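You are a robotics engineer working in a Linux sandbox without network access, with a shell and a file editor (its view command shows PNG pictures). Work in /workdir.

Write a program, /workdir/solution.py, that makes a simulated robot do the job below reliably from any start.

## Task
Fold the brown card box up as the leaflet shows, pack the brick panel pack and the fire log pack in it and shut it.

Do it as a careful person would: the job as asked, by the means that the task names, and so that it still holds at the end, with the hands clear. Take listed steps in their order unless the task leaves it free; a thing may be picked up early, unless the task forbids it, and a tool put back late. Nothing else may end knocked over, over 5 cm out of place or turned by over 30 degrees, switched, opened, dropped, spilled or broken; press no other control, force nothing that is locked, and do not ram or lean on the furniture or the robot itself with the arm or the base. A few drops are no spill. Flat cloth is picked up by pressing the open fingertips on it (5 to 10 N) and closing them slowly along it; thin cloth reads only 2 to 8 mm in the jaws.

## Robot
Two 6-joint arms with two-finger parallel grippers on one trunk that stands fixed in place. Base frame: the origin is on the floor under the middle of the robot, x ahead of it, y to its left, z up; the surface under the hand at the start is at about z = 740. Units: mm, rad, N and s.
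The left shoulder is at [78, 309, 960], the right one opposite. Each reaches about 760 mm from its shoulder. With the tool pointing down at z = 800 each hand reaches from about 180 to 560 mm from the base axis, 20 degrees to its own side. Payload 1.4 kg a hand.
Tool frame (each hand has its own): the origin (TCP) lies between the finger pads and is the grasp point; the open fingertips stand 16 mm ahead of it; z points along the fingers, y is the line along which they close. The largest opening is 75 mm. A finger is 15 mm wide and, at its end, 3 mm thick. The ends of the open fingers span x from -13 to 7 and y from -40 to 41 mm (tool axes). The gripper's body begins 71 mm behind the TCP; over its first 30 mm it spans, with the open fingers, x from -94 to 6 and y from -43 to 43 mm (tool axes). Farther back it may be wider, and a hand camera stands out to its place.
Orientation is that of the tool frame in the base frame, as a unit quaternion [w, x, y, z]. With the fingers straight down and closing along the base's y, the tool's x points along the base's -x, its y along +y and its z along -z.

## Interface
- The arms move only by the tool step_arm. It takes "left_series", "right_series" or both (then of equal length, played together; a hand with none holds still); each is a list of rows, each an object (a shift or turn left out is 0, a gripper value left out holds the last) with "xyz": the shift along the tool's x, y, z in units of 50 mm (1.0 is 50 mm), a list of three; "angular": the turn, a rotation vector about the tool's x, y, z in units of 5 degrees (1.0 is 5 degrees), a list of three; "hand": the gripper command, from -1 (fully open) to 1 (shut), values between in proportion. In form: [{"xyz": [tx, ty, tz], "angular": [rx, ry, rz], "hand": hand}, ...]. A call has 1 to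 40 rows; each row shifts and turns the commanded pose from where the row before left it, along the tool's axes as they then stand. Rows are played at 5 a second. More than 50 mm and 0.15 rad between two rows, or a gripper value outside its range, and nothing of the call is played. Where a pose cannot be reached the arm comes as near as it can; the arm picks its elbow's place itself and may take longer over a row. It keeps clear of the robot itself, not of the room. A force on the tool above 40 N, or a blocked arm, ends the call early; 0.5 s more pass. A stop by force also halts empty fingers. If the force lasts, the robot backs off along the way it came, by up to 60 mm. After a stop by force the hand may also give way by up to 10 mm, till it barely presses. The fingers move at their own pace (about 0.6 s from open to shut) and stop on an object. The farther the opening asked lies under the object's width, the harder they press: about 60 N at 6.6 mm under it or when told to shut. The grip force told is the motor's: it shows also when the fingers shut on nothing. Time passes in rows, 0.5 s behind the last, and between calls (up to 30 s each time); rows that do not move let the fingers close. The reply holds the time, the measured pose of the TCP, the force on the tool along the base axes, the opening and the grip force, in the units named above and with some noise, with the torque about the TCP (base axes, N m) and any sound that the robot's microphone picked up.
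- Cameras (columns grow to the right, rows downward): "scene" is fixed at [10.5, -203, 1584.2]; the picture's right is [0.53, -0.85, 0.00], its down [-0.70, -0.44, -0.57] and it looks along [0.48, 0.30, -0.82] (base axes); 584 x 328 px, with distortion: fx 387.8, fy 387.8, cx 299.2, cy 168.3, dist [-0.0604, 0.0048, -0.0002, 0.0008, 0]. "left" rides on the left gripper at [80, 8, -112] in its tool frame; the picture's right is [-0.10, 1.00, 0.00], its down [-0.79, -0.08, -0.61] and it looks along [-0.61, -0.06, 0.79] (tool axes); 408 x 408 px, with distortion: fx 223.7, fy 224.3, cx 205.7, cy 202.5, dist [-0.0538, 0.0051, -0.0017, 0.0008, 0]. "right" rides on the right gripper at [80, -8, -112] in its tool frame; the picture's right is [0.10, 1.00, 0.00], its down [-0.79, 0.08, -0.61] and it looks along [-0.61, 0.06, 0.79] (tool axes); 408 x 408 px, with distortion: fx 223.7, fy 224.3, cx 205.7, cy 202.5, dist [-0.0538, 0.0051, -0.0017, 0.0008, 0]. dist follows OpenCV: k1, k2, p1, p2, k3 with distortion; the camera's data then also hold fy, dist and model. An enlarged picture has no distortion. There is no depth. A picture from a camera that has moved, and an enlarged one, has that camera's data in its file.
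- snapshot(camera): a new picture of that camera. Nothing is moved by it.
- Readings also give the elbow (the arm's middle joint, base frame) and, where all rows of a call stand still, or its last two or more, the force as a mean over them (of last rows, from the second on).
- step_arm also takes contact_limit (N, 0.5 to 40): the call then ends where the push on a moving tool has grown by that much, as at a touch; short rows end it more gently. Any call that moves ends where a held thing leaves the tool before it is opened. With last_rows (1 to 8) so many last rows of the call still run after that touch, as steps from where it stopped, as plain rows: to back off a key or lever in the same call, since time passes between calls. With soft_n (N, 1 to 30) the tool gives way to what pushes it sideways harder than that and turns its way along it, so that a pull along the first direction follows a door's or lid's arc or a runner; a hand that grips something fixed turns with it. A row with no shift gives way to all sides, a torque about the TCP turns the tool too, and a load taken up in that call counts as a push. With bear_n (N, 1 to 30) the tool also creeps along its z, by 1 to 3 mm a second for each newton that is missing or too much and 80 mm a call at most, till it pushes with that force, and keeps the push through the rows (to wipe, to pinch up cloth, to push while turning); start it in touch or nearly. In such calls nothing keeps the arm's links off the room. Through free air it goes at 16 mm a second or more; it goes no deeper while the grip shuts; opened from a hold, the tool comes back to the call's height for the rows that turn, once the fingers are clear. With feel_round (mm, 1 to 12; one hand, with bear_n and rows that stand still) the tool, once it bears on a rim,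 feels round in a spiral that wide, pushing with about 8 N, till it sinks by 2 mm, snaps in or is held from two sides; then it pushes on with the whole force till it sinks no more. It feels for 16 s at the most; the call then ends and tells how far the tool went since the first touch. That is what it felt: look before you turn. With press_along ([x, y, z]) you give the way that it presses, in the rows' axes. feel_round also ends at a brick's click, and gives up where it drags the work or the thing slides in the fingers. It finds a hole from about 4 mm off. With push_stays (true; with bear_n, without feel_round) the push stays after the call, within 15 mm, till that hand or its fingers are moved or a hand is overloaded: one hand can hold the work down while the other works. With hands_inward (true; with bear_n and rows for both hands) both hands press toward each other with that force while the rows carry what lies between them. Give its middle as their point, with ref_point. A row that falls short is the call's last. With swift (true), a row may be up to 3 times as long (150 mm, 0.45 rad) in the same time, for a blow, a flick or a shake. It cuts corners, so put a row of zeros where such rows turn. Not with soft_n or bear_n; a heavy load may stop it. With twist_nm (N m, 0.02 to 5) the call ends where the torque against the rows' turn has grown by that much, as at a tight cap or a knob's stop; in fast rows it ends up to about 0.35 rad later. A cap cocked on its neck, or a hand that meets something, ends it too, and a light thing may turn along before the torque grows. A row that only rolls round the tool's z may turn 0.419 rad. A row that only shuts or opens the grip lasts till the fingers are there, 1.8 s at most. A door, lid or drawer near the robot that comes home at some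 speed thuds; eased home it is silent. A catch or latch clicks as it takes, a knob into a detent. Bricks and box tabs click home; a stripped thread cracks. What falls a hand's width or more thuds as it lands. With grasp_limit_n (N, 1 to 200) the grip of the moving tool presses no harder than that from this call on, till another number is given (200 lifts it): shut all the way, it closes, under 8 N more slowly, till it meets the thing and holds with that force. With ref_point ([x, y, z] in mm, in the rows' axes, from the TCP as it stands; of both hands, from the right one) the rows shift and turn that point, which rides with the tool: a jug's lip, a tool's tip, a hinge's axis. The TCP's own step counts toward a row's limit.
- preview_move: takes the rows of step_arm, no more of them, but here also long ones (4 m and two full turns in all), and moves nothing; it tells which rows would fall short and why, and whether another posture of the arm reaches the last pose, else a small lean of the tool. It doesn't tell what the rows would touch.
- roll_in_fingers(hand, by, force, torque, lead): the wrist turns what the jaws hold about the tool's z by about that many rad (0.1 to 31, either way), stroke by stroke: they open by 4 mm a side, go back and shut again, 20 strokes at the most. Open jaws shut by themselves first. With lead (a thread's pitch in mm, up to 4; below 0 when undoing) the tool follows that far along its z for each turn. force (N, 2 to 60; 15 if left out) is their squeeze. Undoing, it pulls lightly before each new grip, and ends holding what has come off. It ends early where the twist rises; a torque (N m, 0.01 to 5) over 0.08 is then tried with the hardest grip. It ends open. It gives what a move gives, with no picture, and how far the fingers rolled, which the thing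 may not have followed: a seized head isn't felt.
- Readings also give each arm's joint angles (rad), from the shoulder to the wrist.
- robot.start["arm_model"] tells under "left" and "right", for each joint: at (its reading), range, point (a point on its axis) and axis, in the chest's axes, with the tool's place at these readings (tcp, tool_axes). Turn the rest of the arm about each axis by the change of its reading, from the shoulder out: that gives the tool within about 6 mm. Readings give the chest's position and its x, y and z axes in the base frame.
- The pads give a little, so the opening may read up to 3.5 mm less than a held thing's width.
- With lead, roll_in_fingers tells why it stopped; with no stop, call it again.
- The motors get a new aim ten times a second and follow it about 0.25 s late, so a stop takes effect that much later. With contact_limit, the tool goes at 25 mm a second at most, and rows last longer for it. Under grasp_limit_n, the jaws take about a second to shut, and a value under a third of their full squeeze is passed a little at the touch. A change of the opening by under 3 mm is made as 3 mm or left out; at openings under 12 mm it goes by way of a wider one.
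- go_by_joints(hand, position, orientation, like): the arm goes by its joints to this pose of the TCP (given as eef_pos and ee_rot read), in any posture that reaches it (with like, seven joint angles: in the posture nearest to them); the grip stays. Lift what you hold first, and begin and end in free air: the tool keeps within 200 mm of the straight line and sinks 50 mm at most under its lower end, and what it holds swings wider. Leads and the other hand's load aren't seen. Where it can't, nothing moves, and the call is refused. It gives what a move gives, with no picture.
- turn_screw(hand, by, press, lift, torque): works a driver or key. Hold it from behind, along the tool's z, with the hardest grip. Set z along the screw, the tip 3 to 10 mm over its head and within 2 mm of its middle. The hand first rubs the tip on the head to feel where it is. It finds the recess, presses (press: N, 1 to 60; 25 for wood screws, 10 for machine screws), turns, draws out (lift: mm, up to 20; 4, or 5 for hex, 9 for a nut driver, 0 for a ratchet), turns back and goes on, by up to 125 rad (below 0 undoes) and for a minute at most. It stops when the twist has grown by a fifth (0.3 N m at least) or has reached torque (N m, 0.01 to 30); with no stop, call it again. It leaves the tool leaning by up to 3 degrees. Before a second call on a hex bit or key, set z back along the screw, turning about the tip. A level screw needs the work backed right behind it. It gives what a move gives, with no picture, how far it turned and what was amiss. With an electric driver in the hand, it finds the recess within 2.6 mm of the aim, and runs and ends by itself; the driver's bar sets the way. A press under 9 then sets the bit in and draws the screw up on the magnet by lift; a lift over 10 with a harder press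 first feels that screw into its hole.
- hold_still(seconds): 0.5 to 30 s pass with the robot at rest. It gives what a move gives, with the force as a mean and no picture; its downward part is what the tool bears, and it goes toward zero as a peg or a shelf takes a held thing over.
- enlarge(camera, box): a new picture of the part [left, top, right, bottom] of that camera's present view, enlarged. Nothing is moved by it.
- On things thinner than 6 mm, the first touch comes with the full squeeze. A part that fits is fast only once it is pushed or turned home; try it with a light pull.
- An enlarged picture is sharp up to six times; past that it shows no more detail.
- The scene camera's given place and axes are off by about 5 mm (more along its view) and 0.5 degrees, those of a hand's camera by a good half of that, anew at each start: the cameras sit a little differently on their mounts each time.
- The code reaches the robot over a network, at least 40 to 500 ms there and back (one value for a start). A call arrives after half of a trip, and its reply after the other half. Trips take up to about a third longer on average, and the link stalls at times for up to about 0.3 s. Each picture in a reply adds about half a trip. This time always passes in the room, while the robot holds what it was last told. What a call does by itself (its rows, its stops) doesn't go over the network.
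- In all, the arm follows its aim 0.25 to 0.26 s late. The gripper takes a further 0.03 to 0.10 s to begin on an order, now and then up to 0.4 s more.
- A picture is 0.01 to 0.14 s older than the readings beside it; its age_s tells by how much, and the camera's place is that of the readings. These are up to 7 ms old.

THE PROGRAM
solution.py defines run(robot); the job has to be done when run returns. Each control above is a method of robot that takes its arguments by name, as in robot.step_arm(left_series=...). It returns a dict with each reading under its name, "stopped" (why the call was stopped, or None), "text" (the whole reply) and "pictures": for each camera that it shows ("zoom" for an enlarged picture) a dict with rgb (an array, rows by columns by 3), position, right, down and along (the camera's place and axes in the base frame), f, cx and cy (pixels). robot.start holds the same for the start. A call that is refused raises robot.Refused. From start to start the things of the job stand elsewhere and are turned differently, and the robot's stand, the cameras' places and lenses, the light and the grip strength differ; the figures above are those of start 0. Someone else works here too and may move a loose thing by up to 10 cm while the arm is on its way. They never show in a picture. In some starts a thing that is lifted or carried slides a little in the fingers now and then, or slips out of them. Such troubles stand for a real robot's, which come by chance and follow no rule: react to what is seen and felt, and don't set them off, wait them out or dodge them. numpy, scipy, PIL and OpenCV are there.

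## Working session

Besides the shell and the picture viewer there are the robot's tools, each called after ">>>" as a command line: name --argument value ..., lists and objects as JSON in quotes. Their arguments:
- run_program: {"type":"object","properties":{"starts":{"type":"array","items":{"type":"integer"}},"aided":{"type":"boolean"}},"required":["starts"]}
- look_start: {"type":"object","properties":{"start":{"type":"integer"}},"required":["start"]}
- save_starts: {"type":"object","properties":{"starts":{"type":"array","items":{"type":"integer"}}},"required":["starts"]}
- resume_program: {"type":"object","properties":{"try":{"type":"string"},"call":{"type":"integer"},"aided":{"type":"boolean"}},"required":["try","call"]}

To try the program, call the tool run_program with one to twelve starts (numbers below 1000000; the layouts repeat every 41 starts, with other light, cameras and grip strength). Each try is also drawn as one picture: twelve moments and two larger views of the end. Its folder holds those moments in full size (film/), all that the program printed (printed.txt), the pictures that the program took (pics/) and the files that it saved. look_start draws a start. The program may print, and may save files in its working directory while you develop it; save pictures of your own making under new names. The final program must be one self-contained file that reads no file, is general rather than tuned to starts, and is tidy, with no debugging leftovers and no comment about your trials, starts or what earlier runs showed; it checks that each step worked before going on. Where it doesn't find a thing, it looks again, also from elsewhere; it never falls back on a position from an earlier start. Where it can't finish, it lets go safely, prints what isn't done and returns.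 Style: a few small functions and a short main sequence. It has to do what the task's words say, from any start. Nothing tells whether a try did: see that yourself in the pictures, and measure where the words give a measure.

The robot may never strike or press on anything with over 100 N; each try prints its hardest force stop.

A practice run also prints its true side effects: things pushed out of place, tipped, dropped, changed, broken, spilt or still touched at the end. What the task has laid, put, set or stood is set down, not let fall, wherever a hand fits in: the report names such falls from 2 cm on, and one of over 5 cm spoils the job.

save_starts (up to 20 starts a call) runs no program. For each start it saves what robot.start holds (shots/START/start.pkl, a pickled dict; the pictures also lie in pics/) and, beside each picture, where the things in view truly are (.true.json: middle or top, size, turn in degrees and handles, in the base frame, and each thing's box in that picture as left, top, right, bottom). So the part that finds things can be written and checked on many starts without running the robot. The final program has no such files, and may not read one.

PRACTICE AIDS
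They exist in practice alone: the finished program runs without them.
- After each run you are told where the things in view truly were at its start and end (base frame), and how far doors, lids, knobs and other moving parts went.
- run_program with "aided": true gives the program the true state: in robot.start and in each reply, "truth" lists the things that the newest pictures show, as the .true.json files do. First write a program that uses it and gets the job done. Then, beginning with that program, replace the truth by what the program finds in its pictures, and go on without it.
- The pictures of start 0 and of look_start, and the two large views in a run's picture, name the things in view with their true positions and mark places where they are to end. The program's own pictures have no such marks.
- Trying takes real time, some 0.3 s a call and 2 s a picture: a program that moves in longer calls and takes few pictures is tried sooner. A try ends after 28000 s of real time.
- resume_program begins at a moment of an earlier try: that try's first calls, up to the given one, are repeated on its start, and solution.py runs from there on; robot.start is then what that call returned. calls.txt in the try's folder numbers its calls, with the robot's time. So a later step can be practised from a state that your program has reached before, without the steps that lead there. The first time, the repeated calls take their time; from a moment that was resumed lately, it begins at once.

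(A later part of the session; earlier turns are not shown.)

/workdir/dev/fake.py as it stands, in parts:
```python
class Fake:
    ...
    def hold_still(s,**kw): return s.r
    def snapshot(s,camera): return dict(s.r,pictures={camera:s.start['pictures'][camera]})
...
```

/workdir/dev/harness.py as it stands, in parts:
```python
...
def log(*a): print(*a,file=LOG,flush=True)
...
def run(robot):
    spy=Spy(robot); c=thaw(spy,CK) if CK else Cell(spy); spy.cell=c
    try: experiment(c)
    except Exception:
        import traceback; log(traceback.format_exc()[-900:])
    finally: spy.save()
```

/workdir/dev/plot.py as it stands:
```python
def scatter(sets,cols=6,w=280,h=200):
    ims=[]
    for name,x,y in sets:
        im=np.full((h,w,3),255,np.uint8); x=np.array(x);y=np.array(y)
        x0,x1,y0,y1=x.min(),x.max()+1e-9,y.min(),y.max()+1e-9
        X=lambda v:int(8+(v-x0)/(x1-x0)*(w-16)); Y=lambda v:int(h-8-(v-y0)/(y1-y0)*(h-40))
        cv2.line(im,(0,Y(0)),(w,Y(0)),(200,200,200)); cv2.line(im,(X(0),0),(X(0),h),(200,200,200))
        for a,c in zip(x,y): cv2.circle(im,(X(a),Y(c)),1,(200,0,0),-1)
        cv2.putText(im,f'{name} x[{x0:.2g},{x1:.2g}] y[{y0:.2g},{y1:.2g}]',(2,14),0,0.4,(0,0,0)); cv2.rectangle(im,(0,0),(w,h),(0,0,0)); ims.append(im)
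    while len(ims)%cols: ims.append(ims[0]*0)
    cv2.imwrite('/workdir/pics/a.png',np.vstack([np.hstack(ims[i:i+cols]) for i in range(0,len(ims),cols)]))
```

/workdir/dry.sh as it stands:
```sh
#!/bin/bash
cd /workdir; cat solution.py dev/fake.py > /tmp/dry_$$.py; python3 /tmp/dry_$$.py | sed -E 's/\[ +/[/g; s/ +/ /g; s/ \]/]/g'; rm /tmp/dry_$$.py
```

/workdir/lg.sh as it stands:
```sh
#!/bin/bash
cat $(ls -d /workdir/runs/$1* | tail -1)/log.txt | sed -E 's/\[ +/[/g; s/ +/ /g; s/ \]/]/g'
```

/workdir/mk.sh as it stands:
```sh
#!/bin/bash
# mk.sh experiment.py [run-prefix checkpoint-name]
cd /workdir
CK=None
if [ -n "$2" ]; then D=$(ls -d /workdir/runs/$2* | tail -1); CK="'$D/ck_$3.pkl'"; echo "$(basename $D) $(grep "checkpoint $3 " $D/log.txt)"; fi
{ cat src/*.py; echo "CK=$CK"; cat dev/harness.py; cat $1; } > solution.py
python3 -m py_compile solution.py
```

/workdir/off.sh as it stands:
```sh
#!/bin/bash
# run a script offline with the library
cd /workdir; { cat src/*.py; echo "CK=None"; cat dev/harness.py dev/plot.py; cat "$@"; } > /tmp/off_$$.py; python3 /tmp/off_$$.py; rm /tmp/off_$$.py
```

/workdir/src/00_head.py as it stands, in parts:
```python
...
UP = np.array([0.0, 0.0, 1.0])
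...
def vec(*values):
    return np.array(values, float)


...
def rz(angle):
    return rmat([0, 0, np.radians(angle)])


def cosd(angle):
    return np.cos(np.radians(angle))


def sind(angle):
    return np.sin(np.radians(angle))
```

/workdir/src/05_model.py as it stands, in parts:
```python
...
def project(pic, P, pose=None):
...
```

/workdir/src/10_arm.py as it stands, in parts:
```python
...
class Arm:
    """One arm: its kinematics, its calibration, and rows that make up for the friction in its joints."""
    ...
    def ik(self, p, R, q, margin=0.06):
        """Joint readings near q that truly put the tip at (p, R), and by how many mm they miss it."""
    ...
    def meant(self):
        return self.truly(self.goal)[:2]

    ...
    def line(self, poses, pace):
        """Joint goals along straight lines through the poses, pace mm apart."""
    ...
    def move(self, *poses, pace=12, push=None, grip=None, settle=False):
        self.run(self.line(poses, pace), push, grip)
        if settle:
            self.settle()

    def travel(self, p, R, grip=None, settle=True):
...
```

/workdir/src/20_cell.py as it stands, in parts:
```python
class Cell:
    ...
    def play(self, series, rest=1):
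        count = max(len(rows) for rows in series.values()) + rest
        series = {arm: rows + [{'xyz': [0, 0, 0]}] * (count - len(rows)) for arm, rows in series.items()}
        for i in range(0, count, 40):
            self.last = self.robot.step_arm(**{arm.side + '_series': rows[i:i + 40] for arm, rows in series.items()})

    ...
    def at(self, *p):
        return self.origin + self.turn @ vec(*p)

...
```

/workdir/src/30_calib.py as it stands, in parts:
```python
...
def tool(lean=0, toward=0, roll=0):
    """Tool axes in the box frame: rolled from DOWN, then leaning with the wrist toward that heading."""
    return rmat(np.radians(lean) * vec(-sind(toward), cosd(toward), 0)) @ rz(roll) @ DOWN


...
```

```bash
cd /workdir && cat > dev/e8.py <<'E'
def angle(c,n):
    for t in c.robot.truth:
        if t['name']=='brown card box '+n: return t['now']
def experiment(c):
    A=c.right; c.robot.verbose=False
    for u,name,edge,lean,grip,N,step,Fm in ((0,'right side',127.3,6,40,7,10,3),(0,'right side',127.3,6,40,11,10,4),(0,'right side',127.3,15,30,11,15,4)):
        log('--',lean,grip,N,step)
        R=c.turn@tool(lean,-90,0); off=R@vec(0,grip/2 if grip else -3,0)+UP*(3 if grip else 6)*sind(lean)
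        P=lambda v,z:c.at(u,v,z)+off
        A.travel(P(-138,50),R,grip=grip,settle=False)
        A.move((P(-134,5),None),settle=True)
        A.move((P(-134,0),None),pace=3,push=-UP*2)
        A.move((P(-edge,0),None),pace=3,push=-UP*2)
        A.run([A.goal],push=c.turn@vec(0,N/2,-2))
        c.robot.verbose=2
        A.run([A.goal],push=c.turn@vec(0,N,-1))
        a=0
        for target in (30,60,90):
            rows=[]
            while a<target:
                a+=step; Ft=min(0.25*a,Fm)
                rows+=A.rows(A.line([(P(-76.5-51*cosd(a),51*sind(a)),None)],50),c.turn@(vec(0,N*cosd(a),-N*sind(a))+Ft*vec(0,sind(a),cosd(a))))
            c.play({A:rows},0)
            if angle(c,name)<a/2: break
        c.robot.verbose=False
        A.move((A.meant()[0]+UP*30,None),(P(-138,90),None))
        log('rest',angle(c,name))
        if angle(c,name)>5: break
    c.snapshot('right')
E
./mk.sh dev/e8.py 010 hold && ./dry.sh | tail -3 | cut -c1-200
```

```text
010_start0 == checkpoint hold call 66
#92 148s R[-5.9 -52. 14.8] e[-5.9 60.8 10.1] w30.0 F[2.6 -0.7 1.7] lag[0.7 -1.1 0.4 -0.4 -0.9 0.7] box(400,26,741;24) 
#93 149s R[-8. -41.1 38.8] e[-8. 65. 8.6] w30.0 F[2.6 -0.7 1.7] lag[0.7 -1.1 -1.3 1.1 -0.1 0.7] box(400,26,741;24) 
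rest 0.0
```

>>> resume_program --try "010_start0" --call 66 --aided true

```text
start 0: the program ran to its end; ended at 133 s after 13 calls; force stops 0; side effects: order box is still touched; picture: runs/013_start0/film.png
truly, at the start (base frame, mm): brown card box middle [400.0, 26.0, 741.0], turned -66.0 degrees; brick panel pack middle [437.0, -188.0, 748.0], turned -82.0 degrees; brown card box inside top [402.0, 27.0, 743.0], turned -66.0 degrees; fire log pack middle [567.0, -209.0, 748.0], turned -74.0 degrees; brass tie rod middle [555.0, -309.0, 836.0], turned 90.0 degrees; brown card box right front ear middle [359.0, -103.0, 741.0], turned to -0.0 degrees (shut 90.0, open 0.0); brown card box right side middle [441.0, -67.0, 741.0], turned to -0.0 degrees (shut 90.0, open 0.0); stair tread middle [532.0, -420.0, 773.0], turned 96.0 degrees; brown card box inner wall middle [265.0, -32.0, 741.0], turned to -0.0 degrees (shut 90.0, open 0.0); brown card box wall top middle [292.0, -21.0, 741.0], turned to -0.0 degrees (shut 90.0, open 0.0); stair tread middle [653.0, -307.0, 773.0], turned 84.0 degrees; brown card box front wall middle [318.0, -10.0, 741.0], turned to -0.0 degrees (shut 90.0, open 0.0); brown card box right back ear middle [523.0, -31.0, 741.0], turned to 0.0 degrees (shut 90.0, open 0.0); brown card box left back ear middle [441.0, 156.0, 741.0], turned to 0.0 degrees (shut 90.0, open 0.0); brown card box left lid wing middle [526.0, 181.0, 741.0], turned to 0.0 degrees (shut 90.0, open 0.0); brown card box back wall middle [483.0, 62.0, 741.0], turned to -0.0 degrees (shut 90.0, open 0.0)
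truly, at the end (base frame, mm): brown card box middle [400.0, 26.0, 741.0], turned -66.0 degrees; brick panel pack middle [437.0, -188.0, 748.0], turned -82.0 degrees; brown card box inside top [402.0, 27.0, 743.0], turned -66.0 degrees; fire log pack middle [567.0, -209.0, 748.0], turned -74.0 degrees; brown card box left side middle [359.0, 120.0, 741.0], turned to 0.0 degrees (shut 90.0, open 0.0); brown card box right side middle [439.0, -61.0, 758.0], turned to 41.2 degrees (shut 90.0, open 0.0); brown card box back wall middle [482.0, 62.0, 741.0], turned to 0.0 degrees (shut 90.0, open 0.0); brown card box front wall middle [318.0, -10.0, 742.0], turned to 0.0 degrees (shut 90.0, open 0.0); brown card box left back ear middle [441.0, 156.0, 742.0], turned to 0.0 degrees (shut 90.0, open 0.0); brown card box left front ear middle [277.0, 84.0, 742.0], turned to -0.0 degrees (shut 90.0, open 0.0); brown card box wall top middle [292.0, -21.0, 742.0], turned to -0.0 degrees (shut 90.0, open 0.0); brown card box right front ear middle [356.0, -97.0, 758.0], turned to 0.0 degrees (shut 90.0, open 0.0); brown card box right back ear middle [520.0, -25.0, 758.0], turned to 0.0 degrees (shut 90.0, open 0.0); brown card box inner wall middle [265.0, -33.0, 742.0], turned to -0.0 degrees (shut 90.0, open 0.0); brown card box lid middle [560.0, 96.0, 742.0], turned to -0.0 degrees (shut 90.0, open 0.0); brown card box left lid wing middle [526.0, 181.0, 741.0], turned to 0.0 degrees (shut 90.0, open 0.0)
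truly, parts that move: brown card box right front ear turns from 90 (shut) to 0 (open) degrees: -0 at the start, -0 to -0 on the way, 0 at the end; brown card box right side turns from 90 (shut) to 0 (open) degrees: -0 at the start, -0 to 84.1 on the way, 41.2 at the end; brown card box inner wall turns from 90 (shut) to 0 (open) degrees: -0 at the start, -0 to -0 on the way, -0 at the end; brown card box wall top turns from 90 (shut) to 0 (open) degrees: -0 at the start, -0 to -0 on the way, -0 at the end; brown card box front wall turns from 90 (shut) to 0 (open) degrees: -0 at the start, -0 to -0 on the way, 0 at the end; brown card box right back ear turns from 90 (shut) to 0 (open) degrees: 0 at the start, 0 to 0 on the way, 0 at the end; brown card box left back ear turns from 90 (shut) to 0 (open) degrees: 0 at the start, 0 to 0 on the way, 0 at the end; brown card box left lid wing turns from 90 (shut) to 0 (open) degrees: 0 at the start, 0 to 0 on the way, 0 at the end
```

```bash
cd /workdir && ./lg.sh | cut -c1-400 | sed 's/box(400,2.,741;24)//'
```

```text
-- 6 40 7 10
#74 126s R[-0.2 -104.7 0.9] e[-0.1 2.7 -1.6] w40.6 F[-2.7 -7.5 3.1] lag[2.6 1.3 -0.6 -2.4 -7.2 2.1]  
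#75 127s R[0.9 -100.3 23.3] e[0.9 0.5 -4.6] w40.6 F[-1.4 -8.5 -3.3] lag[3.1 -1.9 -1.5 0.2 -7.7 2.6]  RS=24 
#76 129s R[0.4 -84.6 42.4] e[0.4 -2.5 -4.2] w40.6 F[-1.3 -7.2 1.4] lag[2.8 -0.9 -0.6 -1.3 -6.2 2.4]  RS=54 
#77 130s R[-0.3 -60.6 50.6] e[-0.3 -4. -2.8] w40.2 F[-7.7 -4.3 6.9] lag[1.6 3.5 -0.5 -1.5 -3.4 1.5]  RS=84 
rest 41.2
```

```bash
cd /workdir && cat > dev/e9.py <<'E'
def angle(c,n):
    for t in c.robot.truth:
        if t['name']=='brown card box '+n: return t['now']
def experiment(c):
    A=c.right; c.robot.verbose=False
    u,name,edge,lean,grip,N,step,Fm=(0,'right side',127.3,6,40,7,10,3)
    R=c.turn@tool(lean,-90,0); off=R@vec(0,grip/2 if grip else -3,0)+UP*(3 if grip else 6)*sind(lean)
    P=lambda v,z:c.at(u,v,z)+off
    A.travel(P(-138,50),R,grip=grip,settle=False)
    A.move((P(-134,5),None),settle=True)
    A.move((P(-134,0),None),pace=3,push=-UP*2)
    A.move((P(-edge,0),None),pace=3,push=-UP*2)
    A.run([A.goal],push=c.turn@vec(0,N/2,-2))
    A.run([A.goal],push=c.turn@vec(0,N,-1))
    rows=[]
    for a in range(10,70,10):
        rows+=A.rows(A.line([(P(-76.5-51*cosd(a),51*sind(a)),None)],50),c.turn@(vec(0,N*cosd(a),-N*sind(a))+min(0.25*a,Fm)*vec(0,sind(a),cosd(a))))
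    c.play({A:rows},0); a1=angle(c,name)
    A.move((A.meant()[0]+UP*30,None),(P(-138,90),None))
    log('max',a1,'rest',angle(c,name))
    R=c.turn@tool(20,-90,0)
    def Q(a,r=42): return c.at(0,-76.5-r*cosd(a)-4*sind(a),1.4+r*sind(a)-2*cosd(a))
    A.travel(c.at(0,-140,60),R,grip=0,settle=False)
    A.move((c.at(0,-138,6),None),(Q(10),None))
    at=10
    for top,wait in ((80,0),(100,0),(120,0),(120,0),(120,15),(140,0),(155,0),(170,0)):
        A.move(*[(Q(a),None) for a in np.arange(at,top+1,5)],push=c.turn@vec(0,sind(top),cosd(top))*3)
        a1=angle(c,name)
        if wait: c.last=c.robot.hold_still(seconds=wait)
        a2=angle(c,name); c.robot.verbose=2; c.last=c.robot.hold_still(seconds=0.5); c.robot.verbose=False
        at=max(10,top-85)
        A.move(*[(Q(a),None) for a in np.arange(top,at-1,-5)])
        a3=angle(c,name); c.last=c.robot.hold_still(seconds=10)
        log('cmd',top,'max',a1,a2,'rest',a3,angle(c,name))
    c.snapshot('right'); c.snapshot('left')
E
./mk.sh dev/e9.py 010 hold && ./dry.sh | tail -3 | cut -c1-200
```

```text
010_start0 == checkpoint hold call 66
cmd 155 max 0.0 0.0 rest 0.0 0.0
#109 199s L[-0.2 35.5 2.2] e[-0.2 0.4 -0.6] F[1.4 -0.2 15.] lag[0.5 4.3 2.4 1.3 2.6 -0.6] R[-6.5 -31.9 2.9] e[-6.4 4. -7.8] F[2.6 -0.7 1.7] lag[0.6 2.3 -1.1 0.3 0.8 0.6] box(400,26,741;24) 
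cmd 170 max 0.0 0.0 rest 0.0 0.0
```

>>> resume_program --try "010_start0" --call 66 --aided true

```text
start 0: the program ran to its end; ended at 320 s after 49 calls; force stops 0; side effects: order box is still touched; picture: runs/014_start0/film.png
truly, at the start (base frame, mm): brown card box middle [400.0, 26.0, 741.0], turned -66.0 degrees; brick panel pack middle [437.0, -188.0, 748.0], turned -82.0 degrees; brown card box inside top [402.0, 27.0, 743.0], turned -66.0 degrees; fire log pack middle [567.0, -209.0, 748.0], turned -74.0 degrees; brass tie rod middle [555.0, -309.0, 836.0], turned 90.0 degrees; brown card box right front ear middle [359.0, -103.0, 741.0], turned to -0.0 degrees (shut 90.0, open 0.0); brown card box right side middle [441.0, -67.0, 741.0], turned to -0.0 degrees (shut 90.0, open 0.0); stair tread middle [532.0, -420.0, 773.0], turned 96.0 degrees; brown card box inner wall middle [265.0, -32.0, 741.0], turned to -0.0 degrees (shut 90.0, open 0.0); brown card box wall top middle [292.0, -21.0, 741.0], turned to -0.0 degrees (shut 90.0, open 0.0); stair tread middle [653.0, -307.0, 773.0], turned 84.0 degrees; brown card box front wall middle [318.0, -10.0, 741.0], turned to -0.0 degrees (shut 90.0, open 0.0); brown card box right back ear middle [523.0, -31.0, 741.0], turned to 0.0 degrees (shut 90.0, open 0.0); brown card box left back ear middle [441.0, 156.0, 741.0], turned to 0.0 degrees (shut 90.0, open 0.0); brown card box left lid wing middle [526.0, 181.0, 741.0], turned to 0.0 degrees (shut 90.0, open 0.0); brown card box back wall middle [483.0, 62.0, 741.0], turned to -0.0 degrees (shut 90.0, open 0.0)
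truly, at the end (base frame, mm): brown card box middle [400.0, 26.0, 741.0], turned -66.0 degrees; brick panel pack middle [437.0, -188.0, 748.0], turned -82.0 degrees; brown card box inside top [401.0, 26.0, 743.0], turned -66.0 degrees; fire log pack middle [567.0, -209.0, 748.0], turned -74.0 degrees; brown card box right side middle [432.0, -47.0, 767.0], turned to 82.6 degrees (shut 90.0, open 0.0); brown card box left side middle [359.0, 119.0, 741.0], turned to 0.0 degrees (shut 90.0, open 0.0); brown card box right back ear middle [514.0, -12.0, 767.0], turned to -1.7 degrees (shut 90.0, open 0.0); brown card box right front ear middle [350.0, -84.0, 767.0], turned to -1.8 degrees (shut 90.0, open 0.0); brown card box front wall middle [317.0, -10.0, 741.0], turned to -0.0 degrees (shut 90.0, open 0.0); brown card box back wall middle [482.0, 62.0, 741.0], turned to 0.0 degrees (shut 90.0, open 0.0); brown card box left back ear middle [440.0, 155.0, 742.0], turned to 0.0 degrees (shut 90.0, open 0.0); brown card box left front ear middle [276.0, 83.0, 742.0], turned to -0.0 degrees (shut 90.0, open 0.0); brown card box wall top middle [291.0, -22.0, 742.0], turned to -0.0 degrees (shut 90.0, open 0.0); brown card box inner wall middle [265.0, -33.0, 742.0], turned to -0.0 degrees (shut 90.0, open 0.0); brown card box lid middle [559.0, 96.0, 742.0], turned to -0.0 degrees (shut 90.0, open 0.0); brown card box right lid wing middle [598.0, 14.0, 742.0], turned to -0.0 degrees (shut 90.0, open 0.0)
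truly, parts that move: brown card box right front ear turns from 90 (shut) to 0 (open) degrees: -0 at the start, -14.5 to -0 on the way, -1.8 at the end; brown card box right side turns from 90 (shut) to 0 (open) degrees: -0 at the start, -0 to 141.6 on the way, 82.6 at the end; brown card box inner wall turns from 90 (shut) to 0 (open) degrees: -0 at the start, -0 to -0 on the way, -0 at the end; brown card box wall top turns from 90 (shut) to 0 (open) degrees: -0 at the start, -0 to -0 on the way, -0 at the end; brown card box front wall turns from 90 (shut) to 0 (open) degrees: -0 at the start, -0 to -0 on the way, -0 at the end; brown card box right back ear turns from 90 (shut) to 0 (open) degrees: 0 at the start, -14.5 to 0 on the way, -1.7 at the end; brown card box left back ear turns from 90 (shut) to 0 (open) degrees: 0 at the start, 0 to 0 on the way, 0 at the end; brown card box left lid wing turns from 90 (shut) to 0 (open) degrees: 0 at the start, 0 to 0 on the way, 0 at the end
```

```bash
cd /workdir && ./lg.sh | cut -c1-400 | sed 's/box(400,2.,741;24)//; s/L\[.*R\[/R[/'
```

```text
max 47.3 rest 21.5
#82 142s R[3.2 -86. 41.1] e[3.2 1.7 -1.4] F[-0.2 -3.1 -3.5] lag[1.1 -2.1 -0.6 -0.7 -3.7 1.4]  RS=80 
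cmd 80 max 79.5 79.5 rest 40.9 40.9
#86 162s R[2.9 -74.7 39.5] e[3. -1.6 -3.6] F[5.2 -4. -2.2] lag[1.7 -1.8 0.4 -0.5 -3. 1.7]  RS=97 
cmd 100 max 96.5 96.5 rest 50.5 50.5
#90 184s R[-0.7 -62.4 32.2] e[-0.7 -3.4 -6.5] F[-1.4 -4.2 2.] lag[1.5 0.9 1. -1.9 -2.8 1.6]  RS=116 
cmd 120 max 115.9 115.9 rest 61.9 61.9
#94 204s R[0. -57.9 36.3] e[0. 1.1 -2.5] F[-2.3 -3. 1.6] lag[1.4 1.1 1.3 -2.1 -1.6 1.7]  RS=120 
cmd 120 max 119.2 119.2 rest 66.9 66.9
#99 241s R[-0.3 -57.2 33.5] e[-0.3 1.8 -5.3] F[-0.2 -2.9 1.4] lag[1.3 1.1 0.8 -1.4 -1.7 1.4]  RS=123 
cmd 120 max 118.7 122.9 rest 72.5 72.5
#103 262s R[-0.6 -53. 26.5] e[-0.6 -6.1 -3.5] F[0.1 -3.2 3.4] lag[1.7 1.4 1.4 -2.6 -1.7 1.7]  RS=134 
cmd 140 max 134.2 134.2 rest 77.1 77.1
#107 284s R[-0.4 -51.7 24.5] e[-0.4 -11.6 3.5] F[-1.1 -4.3 5.9] lag[2. 2.4 1.6 -3.8 -1.3 1.8]  RB=-5 RF=-5 RS=137 
cmd 155 max 136.4 136.4 rest 79.9 79.9
#111 305s R[1.2 -49.1 22.1] e[1.2 -13.3 11.5] F[-0.5 -4.5 8.9] lag[2. 3.7 1.3 -4. -0.5 1.5]  RB=-14 RF=-14 RS=142 
cmd 170 max 140.2 140.2 rest 82.7 82.6
```

```bash
cd /workdir && cat > /tmp/a.py <<'E'
import json,glob
for s in range(20):
    T={}
    for f in glob.glob(f'shots/{s}/pics/*.true.json'):
        t=json.load(open(f)); t=t if isinstance(t,list) else t['things']
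        for x in t: T.setdefault(x['name'],x)
    g=lambda n:(np.array(T[n]['centre'][:2]).astype(int).tolist()) if n in T else None
    b=T['brown card box']; o=vec(*b['centre'][:2],0); R=rz(b['yaw']+90)
    loc=lambda n:((vec(*g(n),0)-o)@R)[:2].astype(int).tolist() if g(n) else None
    print(s,'box',g('brown card box'),int(b['yaw']+90),'rod',g('brass tie rod'),'brick',g('brick panel pack'),loc('brick panel pack'),'log',g('fire log pack'),loc('fire log pack'))
st=pickle.load(open('shots/0/start.pkl','rb')); A=Arm(None,'right',st)
for z in (0,50,100,150):
  o=[]
  for lean in (-20,-10,0,10,20,30,45,60):
    ok=[]
    for d in range(100,860,10):
        p=vec(60+d,-300,740+z); R=tool(lean,180,0); q=A.rest
        for k in range(3): q,m=A.ik(p,R,q)
        if m<1: ok.append(d)
    o.append((lean,ok[0],ok[-1]) if ok else lean)
  print(z,o)
E
./off.sh /tmp/a.py
```

```text
0 box [400, 26] 24 rod [555, -309] brick [437, -188] [-53, -210] log [567, -209] [56, -282]
1 box [319, 97] 14 rod None brick [478, -90] [109, -219] log [566, -95] [193, -246]
2 box [410, 29] 33 rod None brick [583, -103] [73, -204] log [537, -213] [-25, -272]
3 box [403, 33] 35 rod [505, -309] brick [519, -160] [-15, -224] log [631, -52] [138, -200]
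4 box [333, 20] -15 rod [505, -259] brick [416, -205] [138, -195] log [683, -135] [378, -59]
5 box [456, 98] -10 rod [555, -309] brick [545, -227] [144, -304] log [644, -159] [229, -220]
6 box [344, -49] 35 rod [505, -309] brick [658, -84] [237, -208] log [428, -237] [-39, -202]
7 box [485, 147] 16 rod [505, -259] brick [544, -110] [-14, -263] log [366, -96] [-181, -200]
8 box [393, 23] 24 rod None brick [552, -165] [68, -236] log [591, -49] [151, -146]
9 box [381, 49] 40 rod None brick [590, -63] [88, -220] log [463, -139] [-58, -196]
10 box [478, 138] -9 rod [555, -208] brick [414, -50] [-33, -195] log [710, -89] [264, -187]
11 box [421, 23] -20 rod [555, -359] brick [457, -202] [110, -199] log [694, -187] [328, -103]
12 box [431, 138] -2 rod None brick [534, -63] [109, -197] log [677, -37] [251, -166]
13 box [416, 214] -22 rod None brick [484, -58] [164, -226] log [728, 72] [342, -14]
14 box [404, 96] -11 rod [555, -258] brick [444, -140] [84, -224] log [669, -101] [297, -142]
15 box [445, 90] -6 rod [505, -308] brick [510, -155] [90, -236] log [645, -121] [220, -188]
16 box [451, 217] 4 rod None brick [535, -29] [66, -251] log [683, 38] [218, -194]
17 box [424, -33] -10 rod [605, -359] brick [516, -281] [133, -228] log [617, -241] [226, -171]
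18 box [427, 148] 33 rod [505, -259] brick [635, -135] [20, -350] log [495, -157] [-109, -292]
19 box [335, 110] 10 rod None brick [530, -39] [166, -180] log [410, -112] [35, -231]
0 [(-20, 100, 390), (-10, 100, 440), (0, 100, 480), (10, 120, 530), (20, 160, 570), (30, 210, 620), (45, 270, 680), (60, 360, 730)]
50 [(-20, 100, 370), (-10, 100, 430), (0, 100, 480), (10, 100, 520), (20, 120, 570), (30, 180, 610), (45, 270, 680), (60, 320, 730)]
100 [(-20, 100, 340), (-10, 100, 410), (0, 100, 470), (10, 100, 510), (20, 100, 560), (30, 100, 600), (45, 210, 670), (60, 310, 730)]
150 [(-20, 100, 300), (-10, 100, 370), (0, 100, 440), (10, 100, 490), (20, 100, 540), (30, 100, 590), (45, 130, 660), (60, 250, 720)]
```

```bash
cd /workdir && cat > /tmp/a.py <<'E'
ims=[]
for s in range(20):
    st=pickle.load(open(f'shots/{s}/start.pkl','rb')); pic=st['pictures']['scene']
    X,Y=np.meshgrid(np.arange(900,100,-2.5),np.arange(450,-550,-2.5),indexing='ij')
    uv=project(pic,np.stack([X,Y,0*X+740],-1)).astype(np.float32)
    im=cv2.remap(pic['rgb'][:,:,::-1].copy(),uv[...,0],uv[...,1],cv2.INTER_LINEAR); im=(255*(im/255.)**0.7).astype(np.uint8)
    for x in range(200,900,100): cv2.line(im,(0,int((900-x)/2.5)),(8,int((900-x)/2.5)),(0,0,255))
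    for x in range(200,900,100):
        for y in range(-500,450,100): cv2.circle(im,(int((450-y)/2.5),int((900-x)/2.5)),2 if (x,y)==(400,0) else 1,(255,0,0),-1)
    cv2.putText(im,str(s),(10,20),0,0.7,(0,0,255),2); ims.append(im)
cv2.imwrite('pics/a.png',np.vstack([np.hstack(ims[i:i+5]) for i in range(0,20,5)]))
E
./off.sh /tmp/a.py
```

```text
(no output)
```

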